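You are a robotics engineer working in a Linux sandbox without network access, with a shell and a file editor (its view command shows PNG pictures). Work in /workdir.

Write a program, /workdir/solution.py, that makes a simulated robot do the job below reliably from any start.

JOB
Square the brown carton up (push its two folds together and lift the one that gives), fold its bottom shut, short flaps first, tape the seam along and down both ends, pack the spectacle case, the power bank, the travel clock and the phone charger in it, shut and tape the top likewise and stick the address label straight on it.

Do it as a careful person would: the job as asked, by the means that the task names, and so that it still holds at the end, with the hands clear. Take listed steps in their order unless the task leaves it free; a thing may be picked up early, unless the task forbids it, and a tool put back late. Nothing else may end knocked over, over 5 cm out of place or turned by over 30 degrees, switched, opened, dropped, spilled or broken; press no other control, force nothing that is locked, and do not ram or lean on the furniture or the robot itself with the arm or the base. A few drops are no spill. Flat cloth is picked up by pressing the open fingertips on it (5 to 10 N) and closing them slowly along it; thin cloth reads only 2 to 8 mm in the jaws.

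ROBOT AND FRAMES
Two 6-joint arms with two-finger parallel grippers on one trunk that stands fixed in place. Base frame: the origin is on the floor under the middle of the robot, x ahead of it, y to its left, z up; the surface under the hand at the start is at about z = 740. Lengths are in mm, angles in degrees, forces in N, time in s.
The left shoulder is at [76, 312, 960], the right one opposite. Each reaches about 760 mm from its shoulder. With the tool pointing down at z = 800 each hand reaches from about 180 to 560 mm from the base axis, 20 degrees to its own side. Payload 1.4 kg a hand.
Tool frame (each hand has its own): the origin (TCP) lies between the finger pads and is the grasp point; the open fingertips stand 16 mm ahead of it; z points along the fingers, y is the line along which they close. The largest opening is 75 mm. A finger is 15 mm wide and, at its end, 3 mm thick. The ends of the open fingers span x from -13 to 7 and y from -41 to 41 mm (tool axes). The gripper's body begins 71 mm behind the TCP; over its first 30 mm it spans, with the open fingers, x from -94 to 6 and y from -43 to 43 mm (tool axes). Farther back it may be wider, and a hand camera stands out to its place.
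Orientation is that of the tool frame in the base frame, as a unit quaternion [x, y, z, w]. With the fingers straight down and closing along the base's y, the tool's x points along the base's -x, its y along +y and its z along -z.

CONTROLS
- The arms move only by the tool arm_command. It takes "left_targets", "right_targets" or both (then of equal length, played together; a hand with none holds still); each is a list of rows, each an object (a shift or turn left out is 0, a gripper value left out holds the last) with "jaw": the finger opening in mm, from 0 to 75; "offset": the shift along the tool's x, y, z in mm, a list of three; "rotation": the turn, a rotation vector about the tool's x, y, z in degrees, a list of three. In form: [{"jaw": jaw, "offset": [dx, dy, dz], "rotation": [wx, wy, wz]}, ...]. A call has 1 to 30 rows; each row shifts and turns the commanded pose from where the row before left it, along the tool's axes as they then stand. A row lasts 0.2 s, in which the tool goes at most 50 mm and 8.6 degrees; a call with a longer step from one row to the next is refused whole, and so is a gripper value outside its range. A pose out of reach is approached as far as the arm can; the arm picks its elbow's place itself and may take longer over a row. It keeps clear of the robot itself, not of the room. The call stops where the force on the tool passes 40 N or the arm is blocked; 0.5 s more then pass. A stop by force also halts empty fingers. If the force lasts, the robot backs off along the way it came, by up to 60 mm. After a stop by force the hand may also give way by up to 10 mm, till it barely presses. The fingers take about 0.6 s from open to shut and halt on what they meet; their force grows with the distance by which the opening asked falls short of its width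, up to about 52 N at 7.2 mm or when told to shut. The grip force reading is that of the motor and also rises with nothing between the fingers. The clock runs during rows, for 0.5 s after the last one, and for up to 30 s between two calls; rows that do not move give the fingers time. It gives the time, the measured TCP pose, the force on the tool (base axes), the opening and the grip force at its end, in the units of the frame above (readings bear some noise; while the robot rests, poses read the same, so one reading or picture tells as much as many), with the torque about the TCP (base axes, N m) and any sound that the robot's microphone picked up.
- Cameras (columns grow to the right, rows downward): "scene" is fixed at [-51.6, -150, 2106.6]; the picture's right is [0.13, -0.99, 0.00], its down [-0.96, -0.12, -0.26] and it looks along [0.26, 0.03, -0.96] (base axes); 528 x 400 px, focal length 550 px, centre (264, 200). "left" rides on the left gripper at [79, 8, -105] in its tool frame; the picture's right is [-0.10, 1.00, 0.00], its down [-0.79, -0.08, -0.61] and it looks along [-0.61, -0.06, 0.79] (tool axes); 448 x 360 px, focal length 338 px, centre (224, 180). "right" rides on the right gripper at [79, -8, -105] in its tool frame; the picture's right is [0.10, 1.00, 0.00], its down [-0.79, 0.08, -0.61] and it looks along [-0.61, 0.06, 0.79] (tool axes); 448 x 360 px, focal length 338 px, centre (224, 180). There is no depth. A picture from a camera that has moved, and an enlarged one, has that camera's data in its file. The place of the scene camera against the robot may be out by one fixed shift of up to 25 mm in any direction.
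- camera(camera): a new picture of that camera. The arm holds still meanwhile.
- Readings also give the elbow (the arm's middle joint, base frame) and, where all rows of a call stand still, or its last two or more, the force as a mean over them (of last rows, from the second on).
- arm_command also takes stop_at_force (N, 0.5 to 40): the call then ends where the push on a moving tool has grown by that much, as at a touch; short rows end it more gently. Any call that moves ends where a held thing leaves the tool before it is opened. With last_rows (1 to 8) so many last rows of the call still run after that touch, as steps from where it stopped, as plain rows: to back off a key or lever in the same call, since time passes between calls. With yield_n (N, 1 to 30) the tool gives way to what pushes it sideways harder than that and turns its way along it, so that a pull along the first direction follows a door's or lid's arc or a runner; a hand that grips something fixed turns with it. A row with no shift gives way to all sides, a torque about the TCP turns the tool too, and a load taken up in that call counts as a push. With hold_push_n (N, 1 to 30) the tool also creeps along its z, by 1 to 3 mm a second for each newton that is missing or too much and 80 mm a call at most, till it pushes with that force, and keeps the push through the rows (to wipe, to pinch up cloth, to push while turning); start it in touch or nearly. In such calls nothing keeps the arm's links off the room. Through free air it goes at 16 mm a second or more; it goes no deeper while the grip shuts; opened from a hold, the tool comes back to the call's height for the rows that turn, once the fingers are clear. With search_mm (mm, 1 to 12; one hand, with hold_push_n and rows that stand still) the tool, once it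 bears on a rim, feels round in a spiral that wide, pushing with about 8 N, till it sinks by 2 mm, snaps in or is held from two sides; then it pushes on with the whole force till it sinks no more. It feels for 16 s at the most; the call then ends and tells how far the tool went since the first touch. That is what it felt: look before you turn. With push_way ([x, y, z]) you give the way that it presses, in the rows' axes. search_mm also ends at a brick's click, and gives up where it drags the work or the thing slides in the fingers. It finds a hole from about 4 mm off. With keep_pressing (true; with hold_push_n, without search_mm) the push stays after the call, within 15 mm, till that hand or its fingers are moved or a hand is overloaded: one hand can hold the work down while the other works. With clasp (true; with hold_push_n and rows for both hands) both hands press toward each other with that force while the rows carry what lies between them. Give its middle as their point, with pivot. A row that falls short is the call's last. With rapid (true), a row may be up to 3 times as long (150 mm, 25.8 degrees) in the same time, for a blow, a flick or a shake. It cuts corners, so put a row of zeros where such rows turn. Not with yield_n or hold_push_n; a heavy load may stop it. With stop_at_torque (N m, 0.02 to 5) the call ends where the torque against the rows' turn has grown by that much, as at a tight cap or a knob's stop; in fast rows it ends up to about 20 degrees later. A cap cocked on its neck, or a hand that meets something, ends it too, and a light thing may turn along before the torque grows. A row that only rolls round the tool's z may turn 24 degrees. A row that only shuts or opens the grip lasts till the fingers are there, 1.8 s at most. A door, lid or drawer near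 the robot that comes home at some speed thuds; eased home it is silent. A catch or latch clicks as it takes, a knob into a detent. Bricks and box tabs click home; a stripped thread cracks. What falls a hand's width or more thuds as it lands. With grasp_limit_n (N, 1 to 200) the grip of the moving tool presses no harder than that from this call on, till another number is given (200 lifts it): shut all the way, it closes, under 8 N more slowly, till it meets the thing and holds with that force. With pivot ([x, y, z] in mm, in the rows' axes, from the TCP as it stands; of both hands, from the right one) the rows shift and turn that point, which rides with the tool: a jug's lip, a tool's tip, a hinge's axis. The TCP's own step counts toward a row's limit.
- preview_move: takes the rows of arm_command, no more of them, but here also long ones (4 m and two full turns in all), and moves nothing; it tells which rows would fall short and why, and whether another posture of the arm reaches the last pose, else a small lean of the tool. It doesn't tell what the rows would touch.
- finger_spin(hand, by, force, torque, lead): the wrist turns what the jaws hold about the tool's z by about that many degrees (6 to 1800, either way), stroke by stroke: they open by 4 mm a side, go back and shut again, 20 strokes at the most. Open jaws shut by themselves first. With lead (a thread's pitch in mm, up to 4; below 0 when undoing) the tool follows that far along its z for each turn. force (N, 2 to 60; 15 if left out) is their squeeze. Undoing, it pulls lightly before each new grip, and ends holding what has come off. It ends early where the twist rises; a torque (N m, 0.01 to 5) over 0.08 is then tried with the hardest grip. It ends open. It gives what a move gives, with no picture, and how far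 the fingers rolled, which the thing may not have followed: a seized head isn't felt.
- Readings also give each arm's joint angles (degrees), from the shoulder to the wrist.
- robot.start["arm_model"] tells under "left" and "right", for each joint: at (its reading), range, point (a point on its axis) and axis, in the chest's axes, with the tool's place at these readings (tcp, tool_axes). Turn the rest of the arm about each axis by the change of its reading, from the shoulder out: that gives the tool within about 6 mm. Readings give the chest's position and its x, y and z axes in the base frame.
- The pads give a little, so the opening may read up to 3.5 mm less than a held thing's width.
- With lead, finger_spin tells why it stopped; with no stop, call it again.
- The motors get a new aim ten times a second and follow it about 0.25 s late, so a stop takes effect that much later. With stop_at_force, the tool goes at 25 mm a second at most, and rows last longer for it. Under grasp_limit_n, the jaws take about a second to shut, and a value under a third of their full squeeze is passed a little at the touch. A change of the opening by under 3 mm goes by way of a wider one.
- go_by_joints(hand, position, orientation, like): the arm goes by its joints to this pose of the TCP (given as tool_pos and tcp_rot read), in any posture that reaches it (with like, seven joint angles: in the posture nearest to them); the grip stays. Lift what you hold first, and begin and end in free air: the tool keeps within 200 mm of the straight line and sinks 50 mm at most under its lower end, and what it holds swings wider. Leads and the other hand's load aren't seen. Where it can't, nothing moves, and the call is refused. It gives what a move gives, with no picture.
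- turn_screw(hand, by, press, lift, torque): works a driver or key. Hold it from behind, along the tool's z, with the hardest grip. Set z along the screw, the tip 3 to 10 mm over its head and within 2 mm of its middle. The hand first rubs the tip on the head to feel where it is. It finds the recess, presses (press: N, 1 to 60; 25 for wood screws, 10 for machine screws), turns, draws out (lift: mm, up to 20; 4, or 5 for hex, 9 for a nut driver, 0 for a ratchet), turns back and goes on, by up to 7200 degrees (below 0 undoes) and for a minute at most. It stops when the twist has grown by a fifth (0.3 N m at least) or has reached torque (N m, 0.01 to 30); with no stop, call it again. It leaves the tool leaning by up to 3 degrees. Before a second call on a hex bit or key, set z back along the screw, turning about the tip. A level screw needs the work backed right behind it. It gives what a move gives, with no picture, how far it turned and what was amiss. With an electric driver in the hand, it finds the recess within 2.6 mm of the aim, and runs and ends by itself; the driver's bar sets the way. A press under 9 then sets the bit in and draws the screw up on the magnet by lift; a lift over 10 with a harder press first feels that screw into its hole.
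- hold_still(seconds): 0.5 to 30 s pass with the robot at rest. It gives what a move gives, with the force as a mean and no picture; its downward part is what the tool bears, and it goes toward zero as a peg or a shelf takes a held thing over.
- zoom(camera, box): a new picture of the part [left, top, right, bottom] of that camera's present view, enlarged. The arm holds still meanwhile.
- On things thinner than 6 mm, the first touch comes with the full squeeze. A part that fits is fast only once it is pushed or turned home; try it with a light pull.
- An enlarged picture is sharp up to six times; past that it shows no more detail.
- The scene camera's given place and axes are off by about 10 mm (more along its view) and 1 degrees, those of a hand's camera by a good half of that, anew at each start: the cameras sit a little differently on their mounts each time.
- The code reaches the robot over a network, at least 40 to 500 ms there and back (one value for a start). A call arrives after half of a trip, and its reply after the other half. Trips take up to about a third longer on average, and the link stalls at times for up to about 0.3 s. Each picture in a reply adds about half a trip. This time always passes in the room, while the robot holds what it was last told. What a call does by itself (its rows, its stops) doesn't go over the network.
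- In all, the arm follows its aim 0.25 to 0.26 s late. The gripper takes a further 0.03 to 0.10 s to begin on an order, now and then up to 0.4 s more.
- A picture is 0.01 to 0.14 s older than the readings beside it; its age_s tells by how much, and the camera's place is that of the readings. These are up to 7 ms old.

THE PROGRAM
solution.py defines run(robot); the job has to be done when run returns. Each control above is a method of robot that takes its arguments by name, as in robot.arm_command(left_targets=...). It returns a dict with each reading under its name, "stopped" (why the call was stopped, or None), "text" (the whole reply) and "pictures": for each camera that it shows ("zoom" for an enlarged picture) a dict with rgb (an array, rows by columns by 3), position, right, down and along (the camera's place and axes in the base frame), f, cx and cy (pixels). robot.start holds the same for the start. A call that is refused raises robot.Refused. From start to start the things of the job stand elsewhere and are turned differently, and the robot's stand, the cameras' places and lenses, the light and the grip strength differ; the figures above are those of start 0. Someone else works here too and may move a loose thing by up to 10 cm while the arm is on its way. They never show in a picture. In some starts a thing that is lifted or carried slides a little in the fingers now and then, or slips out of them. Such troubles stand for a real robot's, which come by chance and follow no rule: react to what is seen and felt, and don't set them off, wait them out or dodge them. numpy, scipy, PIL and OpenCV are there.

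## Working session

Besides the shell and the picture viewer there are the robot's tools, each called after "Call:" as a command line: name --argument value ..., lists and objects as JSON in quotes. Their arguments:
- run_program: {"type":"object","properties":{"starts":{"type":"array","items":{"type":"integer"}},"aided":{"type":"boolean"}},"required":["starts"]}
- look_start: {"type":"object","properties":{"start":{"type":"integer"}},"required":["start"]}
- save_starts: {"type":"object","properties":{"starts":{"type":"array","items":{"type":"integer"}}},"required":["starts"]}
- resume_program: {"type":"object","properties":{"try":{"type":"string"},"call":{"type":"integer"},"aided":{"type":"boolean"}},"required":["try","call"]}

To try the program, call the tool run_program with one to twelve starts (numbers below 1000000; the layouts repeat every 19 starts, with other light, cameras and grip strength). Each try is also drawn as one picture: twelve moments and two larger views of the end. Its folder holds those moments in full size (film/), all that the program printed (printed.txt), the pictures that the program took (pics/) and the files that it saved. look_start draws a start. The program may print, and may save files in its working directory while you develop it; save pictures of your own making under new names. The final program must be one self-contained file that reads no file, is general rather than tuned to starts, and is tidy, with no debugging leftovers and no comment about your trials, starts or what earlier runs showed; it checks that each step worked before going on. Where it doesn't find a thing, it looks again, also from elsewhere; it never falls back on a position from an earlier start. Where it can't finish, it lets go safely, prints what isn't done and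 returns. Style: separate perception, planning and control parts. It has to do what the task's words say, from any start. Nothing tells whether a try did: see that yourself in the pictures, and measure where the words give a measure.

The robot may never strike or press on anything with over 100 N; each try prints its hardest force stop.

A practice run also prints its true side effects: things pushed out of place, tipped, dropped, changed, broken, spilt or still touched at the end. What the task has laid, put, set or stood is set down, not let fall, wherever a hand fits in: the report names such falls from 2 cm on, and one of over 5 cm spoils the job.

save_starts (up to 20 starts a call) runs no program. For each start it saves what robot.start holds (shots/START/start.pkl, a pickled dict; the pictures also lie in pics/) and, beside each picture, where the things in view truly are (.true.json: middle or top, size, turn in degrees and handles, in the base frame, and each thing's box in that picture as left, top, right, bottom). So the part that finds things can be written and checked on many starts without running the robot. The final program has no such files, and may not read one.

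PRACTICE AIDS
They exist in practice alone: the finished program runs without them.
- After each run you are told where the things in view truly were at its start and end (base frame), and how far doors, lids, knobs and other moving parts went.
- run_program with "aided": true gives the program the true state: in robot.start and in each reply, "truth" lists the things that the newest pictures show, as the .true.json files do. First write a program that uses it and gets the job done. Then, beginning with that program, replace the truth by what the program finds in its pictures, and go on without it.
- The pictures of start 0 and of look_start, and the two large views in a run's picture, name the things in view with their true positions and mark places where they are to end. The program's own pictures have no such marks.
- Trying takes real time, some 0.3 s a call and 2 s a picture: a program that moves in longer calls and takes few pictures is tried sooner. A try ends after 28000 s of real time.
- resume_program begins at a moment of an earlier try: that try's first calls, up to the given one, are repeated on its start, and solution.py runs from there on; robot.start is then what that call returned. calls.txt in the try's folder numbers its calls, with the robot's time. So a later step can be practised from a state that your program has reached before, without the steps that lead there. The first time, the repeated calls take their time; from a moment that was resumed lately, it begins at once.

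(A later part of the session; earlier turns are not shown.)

```bash
cd /workdir && sed -n 1,125p src/55_movements.py; for s in 0 16; do echo == $s; dev/g 095 $s | awk '$2>=125' | tail -42 | cut -c1-200; done; dev/g 095 4 | awk '$2>=160 && $2<=195'; dev/g 095 12 | grep -E 'tumble|span|turned|down|station'
```

```text
def tip_aim(frame, point, attitude, jaw=None, force=(0, 0, 0)):
    """An aim with the fingertips at a point. The point, the attitude and the force are given in a frame."""
    return Aim(frame @ shift(*point) @ attitude @ shift(*-TIP), jaw, along(frame, *force))


def aside(side):
    """Where a hand is out of the way, up and out to its own side."""
    return Aim(shift(270, 380 * side, 1020) @ ry(-15) @ DOWN, 0)


def shortfall(value, wanted):
    """A cost for a clearance in mm that is less than wanted."""
    return max(wanted - value, 0) ** 2 / 12


def item_grip(item, quarters, tilt=0.0, roll=0.0, offset=0.0):
    """The tool's pose in an item's frame for a grip across it, with the fingertips just clear of the table."""
    return rz(90 * quarters) @ shift(offset, 0, 21.5 + item.size[2] / 10 + 0.45 * abs(roll)) @ rx(roll) @ ry(tilt) @ DOWN


class Squaring:
    """The left fingertips stop the carton's left fold while the right ones lift the other and carry it over.

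    As it begins to open, both slide it away from the robot by `slide`, or its flaps would catch under the deck.
    """

    FOLD = (LENGTH + WIDTH) / 2
    ANGLES, FORCES = (0, 5, 12, 19, 28, 40, 60, 75, 90), (15, 15, 15, 14, 11, 8, 4, 3, 3)

    def __init__(self, carton, slide, x, left_tilt, left_late_tilt, left_lean, right_tilt, right_lean):
        self.carton, self.slide, self.x = carton, slide, x
        self.first_angle = carton.corner if carton.corner > 7 else 0.0
        self.frame = on_table(carton.x, carton.y, carton.yaw) @ shift(x)
        self.left_tilts, self.left_lean = (left_tilt, left_late_tilt), left_lean
        self.right_attitude = rx(right_tilt) @ ry(right_lean) @ DOWN
        self.left_fold = (LENGTH + WIDTH * cos(self.first_angle)) / 2

    def slid(self, angle):
        return np.interp(angle - self.first_angle, (4, 12), (0, self.slide))

    def left(self, out=0.0, up=0.0, force=(0, 0, 0), angle=0.0):
        late = np.interp(angle, (35, 60), (0, 1))
        attitude = rx(-np.interp(late, (0, 1), self.left_tilts)) @ ry(self.left_lean) @ DOWN
        return tip_aim(self.frame, (self.slid(angle), self.left_fold + out, up + 2 * late), attitude, 0, force)

    def right(self, out=0.0, up=0.0, force=(0, 0, 0), angle=0.0):
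        point = (self.slid(angle), self.left_fold - LENGTH - WIDTH * cos(angle) - out, WIDTH * sin(angle) + up)
        return tip_aim(self.frame, point, self.right_attitude, 0, force)

    def push(self, angle):
        """The force along the line from the right fold to the left one. With less, the whole carton would rise."""
        return np.interp(angle, self.ANGLES, self.FORCES) * unit(vec(0, LENGTH + WIDTH * cos(angle), -WIDTH * sin(angle)))

    def stages(self):
        return [self.first_angle] + [angle for angle in self.ANGLES if angle > self.first_angle + 3]

    def opened_to(self, corner):
        x, y, _ = place(self.frame, (self.slide - self.x, self.left_fold - 5 - (LENGTH + WIDTH * cos(corner)) / 2, 0))
        return replace(self.carton, x=x, y=y, corner=corner)


class Tumble:
    """Both hands clasp the carton's end walls, turn it over by an angle, away from the robot, and set it down."""

    JAW, CLASP, SPAN = 62.0, 7.0, LENGTH + 14
    TILTS = {1: 57.0, -1: 53.0}         # any steeper, and the hands' bodies would meet the walls
    SETTINGS = dict(middle=(-20, 20), short_by=(0, 7), x=(0, 12), z=(0, 12), turning_x=(0, 25))

    def __init__(self, before, after, angle, middle, short_by, x, z, turning_x):
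        self.before, self.after, self.angle, self.turning_x = before, after, angle, after.x + turning_x
        self.sweep = max(angle - abs(short_by), 0)      # the carton tips the rest of the way as it is set down
        self.first, self.spot = middle - self.sweep / 2, (x, z)
        self.corners = place(inv(shift(*before.pose[:3, 3]) @ rz(before.yaw)), np.vstack(before.solids()))
        self.edge = self.corners[place(ry(45), self.corners)[:, 2].argmin()]

    def frame(self, station):
        """The level frame in the carton's middle, placed as if the carton rolled home over its lower edge."""
        x, y, yaw, angle, lift = station
        ahead = (place(ry(self.angle), self.edge) - place(ry(max(angle, self.angle - 30)), self.edge))[0]
        return on_table(x, y, yaw) @ shift(ahead * (angle > 0), 0, lift - place(ry(angle), self.corners)[:, 2].min())

    def aim(self, side, station, out=0.0, up=0.0, clasp=0.0):
        angle = station[3]
        point = place(ry(angle), (self.spot[0], side * (LENGTH / 2 + CARD + 2 + out), self.spot[1])) + up * UP
        attitude = ry(self.first + min(angle, self.sweep)) @ rx(-side * self.TILTS[side]) @ rz(-90) @ DOWN
        return tip_aim(self.frame(station), point, attitude, self.JAW, (0, -side * clasp, 0.08 * clasp))

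    def stations(self):
        """Place, angle turned and height over the table, from the clasp to the setting down."""
        a, b = self.before, self.after
        turning = [(self.turning_x, b.y, b.yaw, angle, 22) for angle in np.linspace(0.1, 1, 6) * self.sweep]
        return [(a.x, a.y, a.yaw, 0, 0), (a.x, a.y, a.yaw, 0, 28), *turning,
                (b.x, b.y, b.yaw, self.sweep, 14), (b.x, b.y, b.yaw, self.sweep, 0), (b.x, b.y, b.yaw, self.angle, -1)]

    def swept(self):
        """The places that the carton's corners pass."""
        return np.vstack([place(self.frame(station) @ ry(station[3]), self.corners) for station in self.stations()[2:]])

    def approach(self, side):
        return [self.aim(side, self.stations()[0], *away) for away in ((45, 35), (22, 0), (0, 0))]

    def carry(self, side):
        return [self.aim(side, station, clasp=self.CLASP) for station in self.stations()]

    def leave(self, side):
        return [self.aim(side, self.stations()[-1], *away) for away in ((0, 2), (22, 5), (45, 25))]


class Folding:
    """Each hand's shut fingers fold one of two opposite flaps in, so that their pushes cancel."""

    REACH = 54.0        # from the crease to the fingertips
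    FLAPS, STAGES, RESTING = {}, (), 0.0

    def __init__(self, carton, **settings):
        self.carton, self.settings = carton, settings

    def stance(self, side, angle):
        """The fingertips' shift along the crease and the tool's attitude, in the carton's axes."""
        raise NotImplementedError

    def aim(self, side, angle, force=0.0, off=0.0):
        flap = inv(self.carton.pose) @ self.carton.flap(self.FLAPS[side], angle)
        aside, attitude = self.stance(side, angle)
        return tip_aim(self.carton.pose, place(flap, (4 + off, 0, self.REACH)) + aside, attitude, 0, along(flap, -force))
== 0
# 184 span 232.6 [-4.4 2.7 -4.7] [-2.2 1.2 1.5] carton 316,-87,770 y-85 t1 lw:87
# 185 turned 233.2 [-0.6 1.7 -3. ] [1. -0.6 0.9] carton 348,-118,758 y-88 t0 lw:88
# 186 down 233.1 [-0.3 1.5 -2. ] [1.3 -0.7 1.8] carton 349,-118,744 y-88 t0 lw:88
# 192 carton 0.78 352,-124/1.3 c86.9 f[0 0 0 0] err [5.2 -3.2 -0.3] | carton 347,-117,742 y-88 t0 lw:88
# 192 tumble {middle=-9.1 short_by=8.8 x=9.0 z=-1.2 turning_x=-5.8 yaw=-12.3} 28.4 l1*J4=-82 r7J4=82 pen16.6
# 195 span 232.5 [-0.5 1.7 -2.4] [0.9 0.1 1. ] carton 349,-121,770 y-88 t0 lw:89
# 196 turned 231.2 [0.3 3.3 -0.2] [1.7 2.7 5.2] carton 314,-105,806 y-101 t34 lw:90
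# 197 down 230.8 [-7.9 5.9 23.3] [-2.3 4.9 22.2] carton 318,-106,812 y-100 t38 lw:90
# 204 carton 0.92 337,-112/-12.3 c87.2 f[0 0 0 0] err [2.2 0.3 -0.3] | carton 336,-109,742 y-102 t0 lw:88
# 204 SETBACK the carton did not turn over | <lambda>:2418 tumble:2099 tumble:2115
# 209 carton 0.73 340,-111/-12.2 c87.5 f[0 0 0 0] err [4.7 0.8 -0.3] | carton 336,-109,742 y-102 t0 lw:88
# 209 tumble {middle=-13.2 short_by=7.0 x=8.2 z=5.3 turning_x=-0.9 yaw=-12.2} 22.8 pen17.2
# 209 tumble {middle=-20.0 short_by=0.0 x=0.0 z=0.0 turning_x=0.0 yaw=0.0} 0.3 pen0.3
# 212 span 231.4 [-2.4 1.2 -2.5] [0.5 -0.1 0.9] carton 337,-106,770 y-102 t0 lw:87
# 213 turned 232.3 [-1.5 0.8 -2.1] [1.6 -0.6 -2.4] carton 350,-118,756 y-88 t1 lw:89
# 214 down 232.9 [-1.8 1.3 -2.5] [1.6 -0.7 0.5] carton 350,-118,742 y-88 t0 lw:88
# 220 carton 0.82 355,-126/1.7 c87.8 f[0 0 0 0] err [4.7 -5.2 -0.3] | carton 350,-118,742 y-88 t0 lw:88
# 220 tumble {middle=-9.0 short_by=8.7 x=9.0 z=-2.1 turning_x=-0.0 yaw=-12.2} 28.8 l1*J4=-82 r7J4=82 pen17.5
# 223 span 232.2 [-2.6 2.3 -3.1] [0. 1. -0.5] carton 350,-122,769 y-87 t0 lw:89
# 224 turned 232.0 [-4.2 3.8 -0. ] [0.2 1.9 6.4] carton 299,-96,828 y-99 t48 ftf:8 lw:85
# 225 down 230.4 [-9. 4.3 22.5] [-0.1 3.2 22. ] carton 309,-99,835 y-98 t53 ftf:8 lw:85
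# 232 carton 0.90 334,-118/-2.4 c85.3 f[0 0 0 0] err [2.6 -5. -0.3] | carton 332,-107,742 y-93 t0 lw:84
# 232 SETBACK the carton did not turn over | <lambda>:2418 tumble:2099 tumble:2115
# 237 carton 0.81 334,-118/-3.2 c83.1 f[0 0 0 0] err [2.5 -1.7 -0.3] | carton 332,-107,742 y-93 t0 lw:84
# 237 tumble {middle=-8.8 short_by=-9.0 x=9.2 z=-1.9 turning_x=-0.0 yaw=-12.3} 24.6 l1*J4=-82 r7J4=82 pen12.7
# 237 tumble {middle=-20.0 short_by=0.0 x=0.0 z=0.0 turning_x=0.0 yaw=0.0} 0.2 pen0.2
# 241 span 231.3 [-3.6 1.8 -2.2] [0.8 1.1 0.2] carton 332,-108,770 y-92 t0 lw:84
# 242 turned 232.9 [-2.2 2. -4.6] [3. 0.1 -1.7] carton 351,-113,755 y-87 t0 lw:84
# 243 down 232.0 [-1.9 0.9 -2.4] [3.4 -0.1 0.4] carton 352,-113,742 y-87 t0 lw:85
# 249 carton 0.82 357,-125/3.1 c84.5 f[0 0 0 0] err [4.1 -5.2 -0.3] | carton 352,-113,742 y-87 t0 lw:85
# 249 tumble {middle=-8.2 short_by=-9.1 x=9.3 z=-2.0 turning_x=13.5 yaw=-12.2} 26.9 l1*J4=-81 r7J4=82 pen14.2
# 249 tumble {middle=-20.0 short_by=0.0 x=0.0 z=0.0 turning_x=0.0 yaw=0.0} 0.2 pen0.2
# 253 span 232.9 [-4. 3.3 -5.5] [1.1 1.6 1.6] carton 352,-117,770 y-86 t1 lw:86
# 254 turned 232.6 [-3.5 1.7 -4.6] [-0.3 -0. -0.8] carton 348,-117,755 y-88 t0 lw:88
# 255 down 232.8 [-3.1 2.3 -3. ] [-1. 0.4 1.6] carton 347,-117,742 y-88 t0 lw:88
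# 261 carton 0.81 354,-119/2.1 c87.7 f[0 0 0 0] err [7.3 -0.4 -0.3] | carton 347,-116,742 y-88 t0 lw:88
# 261 tumble {middle=-8.2 short_by=8.8 x=9.1 z=-2.5 turning_x=-0.5 yaw=-11.9} 29.8 l1*J4=-82 r7J4=83 pen17.3
# 264 span 233.0 [-1.3 2.3 -3.5] [1.2 0.3 1.5] carton 347,-117,769 y-88 t1 lw:89
# 265 turned 231.5 [-4.7 2.6 -0.4] [2.5 0.7 2.6] carton 302,-95,823 y-98 t44 lw:83
# 266 down 230.9 [-8.9 4.4 23. ] [0.6 2.7 22.5] carton 311,-97,830 y-98 t50 lw:83
# 273 carton 0.88 367,-119/-5.7 c82.1 f[0 0 0 0] err [2.7 -3.6 -0.3] | carton 365,-105,742 y-95 t0 lw:83
# 273 SETBACK the carton did not turn over | <lambda>:2418 tumble:2099 tumble:2099 tumble:2115
== 16
# 127 over [1.6 336.9 131.4 -1.5 108. 111.9] carton 338,-160,742 y-91 t0 lw:135
# 134 carton 0.78 342,-185/0.4 c81.2 f[0 0 0 0] err [4.2 -3.4 -0.3] | carton 338,-170,742 y-90 t0 lw:82
# 135 tumble {middle=-12.9 short_by=6.0 x=6.1 z=2.4 turning_x=-4.2 yaw=-13.0} 12.8 l1*J4=-82 pen8.4
# 138 span 232.3 [-0.4 1.1 -3.5] [1.3 -0.4 -0.6] carton 338,-184,769 y-89 t0 lw:89
# 139 turned 229.7 [-2. 0.6 2.5] [2.5 1. 8.5] carton 313,-100,827 y-100 t47 lw:84
# 140 down 228.8 [-7.2 1.3 20.6] [0.1 2.1 16.7] carton 318,-101,830 y-99 t49 lw:84
# 147 carton 0.82 352,-115/-9.6 c83.8 f[0 0 0 0] err [5.9 -4.3 -10.3] | carton 347,-103,752 y-97 t5 lw:83
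# 147 SETBACK the carton did not turn over | <lambda>:2418 tumble:2115
# 152 carton 0.64 358,-118/-9.0 c85.7 f[0 0 0 0] err [11.4 -9.4 -10.3] | carton 347,-103,752 y-97 t5 lw:83
# 152 tumble {middle=-14.8 short_by=8.0 x=1.1 z=11.6 turning_x=45.3 yaw=-13.1} 37.9 pen17.0
# 152 tumble {middle=-20.0 short_by=0.0 x=0.0 z=0.0 turning_x=0.0 yaw=0.0} 0.7 pen0.7
# 156 span 229.7 [4.8 -1.9 4.1] [-2.2 0.5 -2.1] carton 351,-115,782 y-98 t6 lw:94
# 157 turned 229.7 [8. -2.1 5.7] [-2.8 -0.9 -3.7] carton 349,-127,768 y-88 t8 lw:100
# 158 down 229.2 [9.1 -2.4 5.8] [-2.8 -0.7 -0.8] carton 350,-128,755 y-89 t7 lw:101
# 164 carton 0.71 356,-126/2.1 c90.9 f[0 0 0 0] err [7.2 -1.9 -0.3] | carton 349,-125,742 y-88 t0 lw:92
# 164 tumble {middle=-10.6 short_by=7.6 x=9.3 z=3.8 turning_x=2.2 yaw=-12.8} 25.3 l7J4=86 l1*J4=-84 pen17.0
# 167 span 231.4 [1.5 1.1 -2.5] [-0.6 0.4 -1.6] carton 351,-125,769 y-88 t0 lw:90
# 168 turned 229.7 [-1.7 0.6 2.4] [-0.3 1.5 6.6] carton 305,-96,831 y-100 t48 lw:84
# 169 down 227.3 [-6.2 -1.5 19.2] [2.3 0.6 15.1] carton 314,-100,838 y-97 t55 lw:80
# 176 carton 0.67 310,-113/8.7 c79.9 f[0 0 0 0] err [2.6 -12. -12.3] | carton 305,-88,754 y-85 t6 lw:78
# 176 SETBACK the carton did not turn over | <lambda>:2418 tumble:2099 tumble:2115
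# 181 carton 0.39 315,-111/3.1 c83.1 f[0 0 0 0] err [9.6 -13.7 -12.3] | carton 305,-88,754 y-85 t6 lw:78
# 185 carton 0.52 315,-104/2.7 c79.0 f[0 0 0 0] err [8.9 -1.6 -12.3] | carton 305,-88,754 y-85 t6 lw:78
# 189 carton 0.59 315,-105/1.9 c80.2 f[0 0 0 0] err [9.4 -4.3 -12.3] | carton 305,-88,754 y-85 t6 lw:78
# 189 tumble {middle=-6.3 short_by=11.0 x=16.5 z=2.0 turning_x=-4.8 yaw=-11.8} 31.1 l7J4=86 l1*J4=-84 r7J4=83 G3l0s-8=10 pen7.9
# 189 tumble {middle=-20.0 short_by=0.0 x=0.0 z=0.0 turning_x=0.0 yaw=0.0} 0.6 pen0.6
# 192 span 227.3 [11.1 -4. 8.8] [-4.4 -0.3 -2.1] carton 313,-112,787 y-89 t9 lw:104
# 193 turned 227.7 [12.6 -5.3 10.6] [-3.1 -1.6 -3.8] carton 353,-131,775 y-89 t10 lw:105
# 194 down 227.7 [12.8 -4.9 11. ] [-4.1 -1.2 -2.7] carton 353,-131,760 y-89 t10 lw:105
# 200 carton 0.71 355,-125/2.0 c89.6 f[0 0 0 0] err [5.3 -0.8 -0.3] | carton 350,-124,742 y-88 t0 lw:91
# 200 tumble {middle=-11.2 short_by=-7.9 x=9.1 z=7.8 turning_x=-0.9 yaw=-12.6} 24.6 l7J4=86 l1*J4=-83 pen16.0
# 203 span 231.2 [0.5 1.1 -2.8] [-1.5 0.6 -1. ] carton 350,-125,770 y-88 t0 lw:90
# 204 turned 229.9 [-4. 0.3 2.7] [3.6 -0.1 8.4] carton 304,-96,835 y-98 t52 lw:82
# 205 down 227.7 [-4.8 -0.6 21.1] [4.1 1. 15.4] carton 315,-99,844 y-96 t60 lw:80
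# 212 carton 0.23 390,-119/-8.4 c85.5 f[0 0 0 0] err [-6.1 -1.2 16. ] | carton 321,-101,850 y-95 t61 lw:79
# 216 carton 0.25 393,-126/-5.1 c83.8 f[0 0 0 0] err [-3.2 -10.3 16. ] | carton 321,-101,850 y-95 t61 ftf:3 lw:79
# 220 carton 0.25 448,-109/-8.2 c95.4 f[0 0 0 0] err [127.5 -1.1 44.4] | carton 321,-101,850 y-95 t61 ftf:3? lw:79
# 220 SETBACK the carton is not as it should be | <lambda>:2418 tumble:2099 tumble:2113 see_carton:1766
# 166 carton 0.67 384,-237/-12.8 c79.8 f[0 0 0 0] err [2.9 -1.5 -0.3] | carton 384,-223,742 y-103 t0 lw:81
# 167 tumble {middle=-21.2 short_by=-1.3 x=4.3 z=-1.0 turning_x=10.4 yaw=-14.3} 21.2 pen18.5
# 167 tumble {middle=-20.0 short_by=0.0 x=0.0 z=0.0 turning_x=0.0 yaw=0.0} 0.1 pen0.1
# 171 span 194.9 [-12.4 -21.7 14.1] [-2.6 13. 5.5] carton 386,-212,781 y-97 t16 lw:54
# 172 SETBACK the hands missed the carton | <lambda>:2418 tumble:2098 tumble:2106
# 178 carton 0.72 404,-234/-1.5 c62.2 f[0 0 0 0] err [3.6 -6. -0.3] | carton 401,-193,742 y-91 t0 lw:62
# 178 tumble {middle=-19.5 short_by=3.0 x=3.3 z=6.1 turning_x=0.6 yaw=-12.9} 2.4 pen0.0
# 182 span 227.5 [-4.1 -0.7 -2.5] [1.5 2.5 -0.1] carton 404,-227,766 y-87 t1 lw:87
# 183 turned 229.8 [-3.3 1.3 -3.3] [2.6 1.2 0.7] carton 329,-99,875 y-98 t88 lw:85
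# 184 down 228.9 [-3.7 2.3 2.9] [4. 3. 11.1] btf:3 carton 336,-100,869 y-98 t90 lw:86
# 190 carton 0.73 411,-122/-7.6 c85.4 f[0 0 0 0] err [0.3 -4.8 0. ] | carton 336,-101,866 y-98 t90 lw:86
# 191 tumble {middle=-20.0 short_by=0.0 x=0.0 z=0.0 turning_x=0.0 yaw=0.0} 0.0 pen0.0
# 193 span 229.5 [-2. -0.8 -0.2] [2. 0.1 1.7] carton 335,-109,895 y-99 t90 lw:91
# 194 turned 228.5 [-1. -2.8 3. ] [0.4 -0.3 -3.2] carton 339,-123,881 y-91 t90 lw:93
# 195 down 228.6 [-0.3 -1.9 4. ] [0.6 0.4 1.6] carton 339,-122,869 y-91 t90 lw:93
# 75 station (415, -122.0, 1.5)
# 96 gun shift {tilt=-9.6 x=-53.8 y=-44.4 turned=14.1} 3.1 pen0.0
# 174 tumble {middle=-24.5 short_by=0.7 x=0.6 z=0.5 turning_x=1.8 yaw=-7.2} 0.4 pen0.0
# 176 span 231.7 [-3.2 0.3 -5.7] [-0.1 -0.6 -2.6] carton 494,-167,766 y-91 t1 lw:88
# 177 turned 232.7 [-2.2 1.4 -0.7] [0.4 -0.7 -1. ] carton 335,-117,882 y-94 t89 lw:88
# 178 down 232.1 [-1.9 1.1 1.8] [-0.5 -0.3 -1.3] carton 336,-117,867 y-94 t90 lw:88
# 184 tumble {middle=-20.0 short_by=0.0 x=0.0 z=0.0 turning_x=0.0 yaw=0.0} 0.0 pen0.0
# 186 span 232.1 [-3.1 0.7 -1.4] [0.1 -0.9 -0.9] carton 339,-115,894 y-93 t90 lw:88
# 187 turned 231.3 [-1.4 -0.5 1.1] [-0.8 -0.9 -1.7] carton 339,-129,882 y-88 t89 lw:90
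# 188 down 232.2 [-2.6 0.2 -2.1] [-0.8 -1.1 -1. ] carton 338,-128,866 y-88 t90 lw:89
# 228 tumble {middle=-20.0 short_by=0.0 x=0.0 z=0.0 turning_x=0.0 yaw=0.0} 0.0 pen0.0
# 231 span 231.8 [-2.8 1.2 -2.7] [-1.2 0.2 -2.1] bbf:53 carton 334,-126,893 y-91 t90 fbf:53 lw:90
# 232 turned 232.0 [-1.2 -1.3 2.4] [-0.7 -2.5 -2.3] bbf:53 carton 339,-130,882 y-89 t89 fbf:53 lw:90
# 233 down 231.8 [-1. -0.8 0.8] [-2. -1.7 -1.2] bbf:53 carton 339,-129,867 y-89 t90 fbf:53 lw:90
# 295 tumble {middle=-21.1 short_by=-1.5 x=1.7 z=0.1 turning_x=-3.9 yaw=-5.6} 0.3 pen0.0
# 297 span 231.7 [-0.1 -0.1 2.4] [-2.1 -1. -2. ] bbf:90 carton 341,-128,895 y-90 t90 fbf:91 lw:90
# 298 turned 232.5 [3.1 0.1 -0.5] [-0.6 -1.4 -3.3] bbf:90 carton 414,-127,910 y-94 t178 fbf:91 lw:90
# 299 down 232.8 [1.4 1.4 2.5] [-2.5 -0.3 2.5] bbf:90 carton 416,-125,896 y-94 t179 fbf:91 lw:90
# 306 tumble {middle=-17.7 short_by=-4.5 x=-12.9 z=3.4 turning_x=-0.1 yaw=-4.4} 4.6 pen0.0
# 309 span 231.8 [-2. 0. -0.5] [-1.2 -1.1 -2.7] bbf:90 carton 419,-125,924 y-94 t180 fbf:91 lw:90
# 310 turned 232.7 [-0.8 1. -1.1] [-1.8 -0.8 -3.3] bbf:90 carton 490,-128,818 y-92 t95 fbf:91 lw:90
# 311 down 232.0 [-0.8 1.2 2.1] [-3.4 0.1 0.3] bbf:90 carton 494,-128,796 y-92 t91 fbf:91 lw:90
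# 613 SETBACK a flap did not go down | <lambda>:2413 fold:2181
# 621 tumble {middle=-8.4 short_by=-0.0 x=-0.1 z=6.8 turning_x=-0.1 yaw=-0.1} 1.0 pen0.0
# 623 span 232.0 [-7.4 1.8 -3.4] [-5.2 0.4 -7.4] bbf:90 btf:16? carton 497,-131,816 y-97 t90 fbf:90 ftf:22? ltf:83 lw:90 rtf:93
# 624 turned 233.3 [-6.4 0.5 -1.1] [-2.6 -1.8 -4.4] bbf:90 btf:16? carton 493,-123,805 y-88 t95 fbf:90 ftf:22? ltf:83 lw:90 rtf:93
# 625 down 232.1 [-4.5 0.3 8.3] [-1.4 -0.9 6. ] bbf:90 btf:16? carton 494,-123,792 y-88 t90 fbf:90 ftf:22? ltf:83 lw:90 rtf:93
```

```bash
cd /workdir && cat dev/ed.py && cat src/50_planning.py | sed -n 95,182p && dev/g 095 12 | awk '$2>=601 && $2<=650' | cut -c1-190; sed -n 125,200p src/55_movements.py
```

```text
import glob,sys
def rep(old,new,n=1):
    hits=[(f,open(f).read()) for f in sorted(glob.glob('/workdir/src/*.py'))]; hits=[(f,s) for f,s in hits if old in s]
    c=sum(s.count(old) for f,s in hits)
    if c==0 or (n and c!=n): print('!!! %d hits for: %s'%(c,old[:70])); return
    for f,s in hits: open(f,'w').write(s.replace(old,new))
def fn(name,new):
    """replace a whole def/class (found by its first words) by new text"""
    import re
    for f in sorted(glob.glob('/workdir/src/*.py')):
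        L=open(f).read().split('\n')
        for i,l in enumerate(L):
            if re.match(r'\s*(def|class) '+re.escape(name)+r'\b',l):
                ind=len(l)-len(l.lstrip()); j=i+1
                while j<len(L) and (not L[j].strip() or len(L[j])-len(L[j].lstrip())>ind): j+=1
                while not L[j-1].strip(): j-=1
                open(f,'w').write('\n'.join(L[:i]+(new.strip('\n').split('\n') if new else [])+L[j+(0 if new else 1+(ind==0)):])); return
    print('!!! no',name)
        """
        eyes = eye + spread * self.rng.normal(size=(1500, 3))
        towards = targets.mean(axis=0) - eyes
        cameras = facing(eyes, towards, self.rng.normal(size=eyes.shape)) @ rx(self.rng.uniform(-17, -6, len(eyes)))
        joints = arm.solve(cameras @ inv(arm.camera))
        good = np.flatnonzero((arm.margin(joints) > 5) & (np.abs(joints[:, 4] - 90) < 70) & (norm(towards, axis=1) > 200))[:150]
        centres, radii = arm.spheres(joints[good], OPEN)
        aside = (self.arm_gap(arm, joints[good], OPEN) if border is None
                 else (arm.side * (centres[..., 1] - border) - radii).min(axis=-1))
        good = good[(aside > 20) & (self.room_gap(arm, joints[good], OPEN) > 28)]
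        local = (targets - eyes[good, None]) @ cameras[good, :3, :3]
        out, down = np.abs(local[..., 0] / local[..., 2]), local[..., 1] / local[..., 2]
        past_fingers = (down < np.maximum(out - 0.5, -0.2)) | (out < 0.2) & (down < 0.33)
        unseen = 1 - (past_fingers & (out < 0.62) & (down > -0.5)).mean(axis=1)
        return joints[good], norm(eyes[good] - eye, axis=1) + 0.4 * norm(joints[good] - arm.joints, axis=1) + 200 * unseen

    def look_posture(self, arm, targets, eye, border=None):
        joints, costs = np.zeros((0, 6)), np.zeros(0)
        for spread in (35, 70, 120, 200, 200, 300):
            more = self.look_postures(arm, np.atleast_2d(targets), eye, spread, border)
            joints, costs = np.vstack([joints, more[0]]), np.r_[costs, more[1]]
            if len(joints) >= (10 if spread < 200 else 1):
                return joints[costs.argmin()]
        raise Setback(f'the {arm.name} camera has no place to look from')

    def varied_look_postures(self, arm, target, count):
        """Postures that look at a target and differ as much as can be, in a short round trip."""
        pool = np.vstack([self.look_postures(arm, target + 40 * self.rng.normal(size=(1, 3)),
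                                             vec(300, 200 * arm.side, 1050), 130, -40)[0] for _ in range(8)])
        chosen = [arm.joints]
        for _ in range(count):
            chosen.append(pool[cdist(pool, chosen).min(axis=1).argmax()])
        tour = [chosen.pop(0)]
        while chosen:
            tour.append(chosen.pop(cdist(tour[-1:], chosen).argmin()))
        return tour[1:]

    def way_out(self, arm):
        """A straight shift of the tool, upward if it can be, that takes the arm away from what it is close to."""
        ways = unit(np.vstack([UP, -arm.pose[:3, 2], UP + self.rng.normal(size=(80, 3))]))
        joints = arm.solve(np.array([[shift(*reach * way) @ arm.pose for reach in (8, 20, 40, 65)] for way in ways]))
        merits = (np.minimum(self.gap(arm, joints), 25).sum(axis=1) + 40 * ways[:, 2]
                  + 20 * np.minimum(arm.margin(joints).min(axis=1) - 3, 0))
        return 65 * ways[merits.argmax()]

    def free_together(self, goals, jaw):
        """Whether both arms can go straight to their goals at the same time."""
        shares = np.linspace(0, 1, 40)[:, None]
        (arm, own), (other, theirs) = [(arm, arm.joints + shares * (goal - arm.joints)) for arm, goal in goals.items()]
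        gaps = (self.room_gap(arm, own, jaw), self.room_gap(other, theirs, jaw), self.arm_gap(arm, own, jaw, theirs, jaw))
        return all(gap.min() > min(20, gap[0] - 1, gap[-1] - 1) for gap in gaps)

    def route(self, arm, goal, jaw=None, ignore=()):
        """Postures to pass on the way to a goal, by a road map whose links are tested as they are needed."""
        ends = np.array([arm.joints, goal])
        end_gaps = self.gap(arm, ends, jaw, ignore)
        if end_gaps[1] < -12 or arm.margin(goal) < -1:
            raise Setback(f'the {arm.name} arm cannot take the pose that is needed')

        def free(joints, wanted):
            needed = np.minimum(wanted, (end_gaps - 2 + wanted / 60 * cdist(joints, ends)).min(axis=1))
            return self.gap(arm, joints, jaw, ignore) > needed

        for count, spread, wanted in ((0, 0, 22), (60, 20, 22), (120, 35, 15), (200, 25, 8), (250, 50, 4)):
            shares = np.clip(self.rng.uniform(-0.3, 1.3, (count, 1)), 0, 1)
            scatter = spread * self.rng.random((count, 1)) * self.rng.normal(size=(count, 6))
            nodes = ends[0] + shares * (ends[1] - ends[0]) + scatter
            nodes = np.vstack([ends, nodes[(arm.margin(nodes) > 3) & free(nodes, wanted)] if count else nodes])
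            lengths = cdist(nodes, nodes) ** 1.1 + 15
            tested = set()
            for _ in range(1 + 2 * count):
                _, before = dijkstra(lengths, indices=1, return_predecessors=True)
                if before[0] < 0:
                    break
                way = [0]
                while way[-1] != 1:
                    way.append(before[way[-1]])
                for a, b in zip(way, way[1:]):
                    steps = int(norm(nodes[a] - nodes[b]) / 3) + 2
                    if (a, b) not in tested and not free(np.linspace(nodes[a], nodes[b], steps), wanted).all():
                        lengths[a, b] = lengths[b, a] = 0
                        break
                    tested.add((a, b))
                else:
                    return list(nodes[way[1:]])
        raise Setback(f'the {arm.name} arm finds no free way')


# 601 fold {y=0.0 left_tilt=42.0 left_lean=-18.0 first_tilt=48.0 last_tilt=42.0 first_lean=17.0 last_lean=12.0} 0.2 pen0.0
# 604 (-18, 0) [-2.4 3.3 0.4] [-1.6 -4.2 -6.4] bbf:90 carton 496,-130,792 y-92 t90 fbf:90 ltf:83 lw:90 rtf:93
# 605 (0, 0) [-4.1 1.1 0.1] [2.9 -4.1 -5.1] bbf:90 carton 496,-130,792 y-92 t90 fbf:90 ltf:83 lw:90 rtf:93
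# 606 (12, 4) [-3.3 4.3 -0.5] [2.8 -3.6 -6.8] bbf:90 btf:10 carton 494,-131,792 y-93 t90 fbf:90 ftf:10 ltf:83 lw:90 rtf:93
# 607 (28, 7) [-5.5 4.7 -0.3] [9.7 -3.8 -4.1] bbf:90 btf:23 carton 494,-131,792 y-93 t90 fbf:90 ftf:18 ltf:84 lw:90 rtf:93
# 608 (48, 7.3) [-25.4 0.7 -3.6] [16.2 -3.7 1.6] bbf:90 btf:25 carton 494,-131,792 y-93 t90 fbf:90 ftf:31 ltf:84 lw:90 rtf:93
# 609 (68, 6.6) [-40.5 -4.9 -4.6] [21.9 -2.8 2.7] bbf:90 btf:35 carton 494,-131,792 y-93 t90 fbf:90 ftf:48 ltf:86 lw:90 rtf:93
# 610 (84, 7) [-55.9 -5.3 -6.9] [40. -2.5 5.3] bbf:90 btf:19 carton 494,-131,792 y-93 t90 fbf:90 ftf:39 ltf:86 lw:90 rtf:93
# 611 (91, 10) [-55.5 -6.1 0.6] [48.2 -5. 2.1] bbf:90 btf:19 carton 494,-131,792 y-93 t90 fbf:90 ftf:29 ltf:84 lw:90 rtf:93
# 613 left 55.7 bbf:90 btf:16 carton 498,-131,792 y-97 t90 fbf:90 ftf:22 ltf:83 lw:90 rtf:93
# 613 SETBACK a flap did not go down | <lambda>:2413 fold:2181
# 621 carton 0.66 424,-119/-7.3 c89.0 f[3 -3 88 88] err [1.9 1. 1.9] | bbf:90? btf:16 carton 498,-131,792 y-97 t90 fbf:90? ftf:22 ltf:83 lw:90 rtf:93
# 621 tumble {middle=-8.4 short_by=-0.0 x=-0.1 z=6.8 turning_x=-0.1 yaw=-0.1} 1.0 pen0.0
# 623 span 232.0 [-7.4 1.8 -3.4] [-5.2 0.4 -7.4] bbf:90 btf:16? carton 497,-131,816 y-97 t90 fbf:90 ftf:22? ltf:83 lw:90 rtf:93
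# 624 turned 233.3 [-6.4 0.5 -1.1] [-2.6 -1.8 -4.4] bbf:90 btf:16? carton 493,-123,805 y-88 t95 fbf:90 ftf:22? ltf:83 lw:90 rtf:93
# 625 down 232.1 [-4.5 0.3 8.3] [-1.4 -0.9 6. ] bbf:90 btf:16? carton 494,-123,792 y-88 t90 fbf:90 ftf:22? ltf:83 lw:90 rtf:93
# 630 carton 0.68 418,-124/2.1 c90.3 f[3 -3 88 88] err [1.1 2.4 1.9] | bbf:90? btf:15 carton 494,-123,792 y-88 t90 fbf:90? ftf:22 ltf:83 lw:90 rtf:93
# 630 fold {y=0.9 left_tilt=41.8 left_lean=-17.7 first_tilt=49.9 last_tilt=41.8 first_lean=15.5 last_lean=12.7} 0.3 pen0.0
# 633 (-18, 0) [-2.3 1.6 1.3] [-1.9 -1.3 -5.9] bbf:90 btf:15 carton 494,-123,792 y-88 t90 fbf:90 ftf:22 ltf:83 lw:90 rtf:93
# 634 (0, 0) [-4. 0.7 1.3] [-0.9 -3.2 -4. ] bbf:90 btf:15 carton 494,-123,792 y-88 t90 fbf:90 ftf:22 ltf:83 lw:90 rtf:93
# 635 (12, 4) [8.9 8.5 1.9] [-10.8 -4.6 -4.9] bbf:90 btf:22 carton 493,-124,792 y-88 t90 fbf:90 ftf:27 ltf:83 lw:90 rtf:93
# 636 (28, 7) [-0.4 7.6 4.3] [-0.9 -3.9 -3.5] bbf:90 btf:26 carton 493,-124,792 y-88 t90 fbf:90 ftf:31 ltf:84 lw:90 rtf:93
# 637 (48, 7.3) [-2.5 4. -2. ] [-15.4 -4.1 -7.3] bbf:90 btf:49 carton 493,-124,792 y-88 t90 fbf:90 ftf:63 ltf:88 lw:90 rtf:93
# 638 (68, 6.6) [-4.4 2.8 -1.2] [-12. -3.9 -9. ] bbf:90 btf:69 carton 493,-124,792 y-88 t90 fbf:90 ftf:79 ltf:89 lw:90 rtf:93
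# 639 (84, 7) [-5.4 2.3 -3.9] [-8.5 -3.7 -7.4] bbf:90 btf:90 carton 493,-124,792 y-88 t90 fbf:90 ftf:90 ltf:90 lw:90 rtf:93
# 640 (91, 10) [-5.7 1.9 1.5] [-8.2 -3.9 -2.2] bbf:90 btf:90 carton 493,-124,792 y-88 t90 fbf:90 ftf:90 ltf:92 lw:90 rtf:93
# 642 left 9.1 bbf:90 btf:53 carton 493,-124,792 y-88 t90 fbf:90 ftf:53 ltf:87 lw:90 rtf:93
# 646 carton 0.95 417,-124/2.0 c90.4 f[54 51 88 88] err [0.7 3. 1.9] | bbf:90? btf:53 carton 493,-124,792 y-88 t90 fbf:90? ftf:53 ltf:87 lw:90 rtf:93
# 647 hold {tilt=42.0} 0.0 
# 649 hold [-3.7 -0.6 1.3] bbf:90 btf:53 carton 493,-124,792 y-88 t90 fbf:90 ftf:53 ltf:87 lw:90 rtf:93
# 650 hold [-8.6 5.4 -5.9] bbf:90 btf:70 carton 492,-123,792 y-88 t90 fbf:90 ftf:77 ltf:89 lw:90 rtf:93
        return tip_aim(self.carton.pose, place(flap, (4 + off, 0, self.REACH)) + aside, attitude, 0, along(flap, -force))

    def approach(self, side):
        return self.aim(side, self.STAGES[0][0], off=10).moved(35 * UP)

    def outline(self, side):
        return [self.approach(side)] + [self.aim(side, *stage) for stage in self.STAGES]

    def leave(self, side):
        back = [self.aim(side, angle) for angle, _ in self.STAGES[-2::-1] if angle > self.RESTING - 45]
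        return back + [back[-1].moved(35 * UP)]

    def folded_to(self, angle):
        return replace(self.carton, flaps=tuple(angle if which in self.FLAPS.values() else before
                                                for which, before in enumerate(self.carton.flaps)))

    def penalty(self):
        """A cost for coming close to the carton with more than the fingers' ends."""
        gaps = {side: [] for side in self.FLAPS}
        for angle, _ in self.STAGES[::-3]:
            boxes = self.folded_to(angle).flap_boxes()
            for side in self.FLAPS:
                spheres = hand_spheres(side, 0)[6:]
                centres = place(self.aim(side, angle).pose, spheres[:, :3])
                gaps[side] += [(box.distance(centres) - spheres[:, 3]).min() for box in boxes]
        return sum(shortfall(min(own), 6) for own in gaps.values())


class ShortFolding(Folding):
    FLAPS, RESTING = {1: LEFT, -1: RIGHT}, 88.0
    STAGES = ((-25, 0), (0, 0), (25, 1.5), (50, 3), (75, 4), (100, 4), (120, 4), (138, 4), (154, 4))    # angle, force
    SETTINGS = dict(x=(-25, 12), left_lean=(-5, 8), right_lean=(-5, 8), left_tilt=(10, 5), right_tilt=(8, 5))

    def stance(self, side, angle):
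        hand = 'left' if side > 0 else 'right'
        tilt = np.interp(angle, (0, 100, 154), (35, 26, self.settings[hand + '_tilt']))
        return (self.settings['x'], 0, 0), rx(-side * tilt) @ ry(self.settings[hand + '_lean']) @ DOWN


class LongFolding(Folding):
    FLAPS, RESTING = {1: NEAR, -1: FAR}, 52.0
    STAGES = ((-18, 0), (0, 0), (12, 4), (28, 7), (48, 7.3), (68, 6.6), (84, 7), (91, 10))
    SETTINGS = dict(y=(0, 15), left_tilt=(42, 8), left_lean=(-18, 4), first_tilt=(48, 10), last_tilt=(42, 8),
                    first_lean=(17, 4), last_lean=(12, 8))

    def stance(self, side, angle):
        """The hands lean away from their flaps, so that the fingertips touch first."""
        chosen = self.settings
        tilt, lean = chosen['left_tilt'], chosen['left_lean']
        if side < 0:
            tilt = np.interp(angle, (12, 84), (chosen['first_tilt'], chosen['last_tilt']))
            lean = np.interp(angle, (0, 20), (chosen['first_lean'], chosen['last_lean']))
        lean *= np.interp(angle, (-18, 0), (0.2 + 0.2 * side, 1))
        return (0, chosen['y'], 0), ry(lean) @ rx(-side * tilt) @ rz(-90 * side) @ DOWN


def holding_down(carton, tilt):
    """The left hand's way down onto the half shut long flaps, near the left end of the seam."""
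    return [tip_aim(carton.top, (0, 85, height), rx(-tilt) @ rz(-90) @ DOWN, jaw, -force * UP)
            for height, jaw, force in ((85, 72, 0), (38, 72, 0), (22, 60, 7), (8, 44, 13), (1, 36, 18))]


def gun_grip(tilt, turned=False):
    """The tool's pose in the gun's frame for a grip on the handle. Turned, the fingers' narrow side faces the roll."""
    x, z = (-195, Gun.MIDDLE - 7) if turned else (-208 - 0.6 * max(tilt, 0), Gun.MIDDLE - 2)
    return shift(x, 30.8, z) @ rz(2.2 + 180 * turned) @ ry(tilt) @ DOWN


class Taping:
    """The roller's way up the right wall, along the seam and down the left wall.

    The soft arm cannot press on an edge without slipping off it, so the roller rounds each edge as its push fades.
    """

    SETTINGS = dict(tilt=(4, 5), last_lean=(82, 6), x=(-55, 8), y=(10, 35), yaw=(-68, 25), pitch=(-30, 12), roll=(25, 35))
    GRIP = gun_grip(4, turned=True)
```

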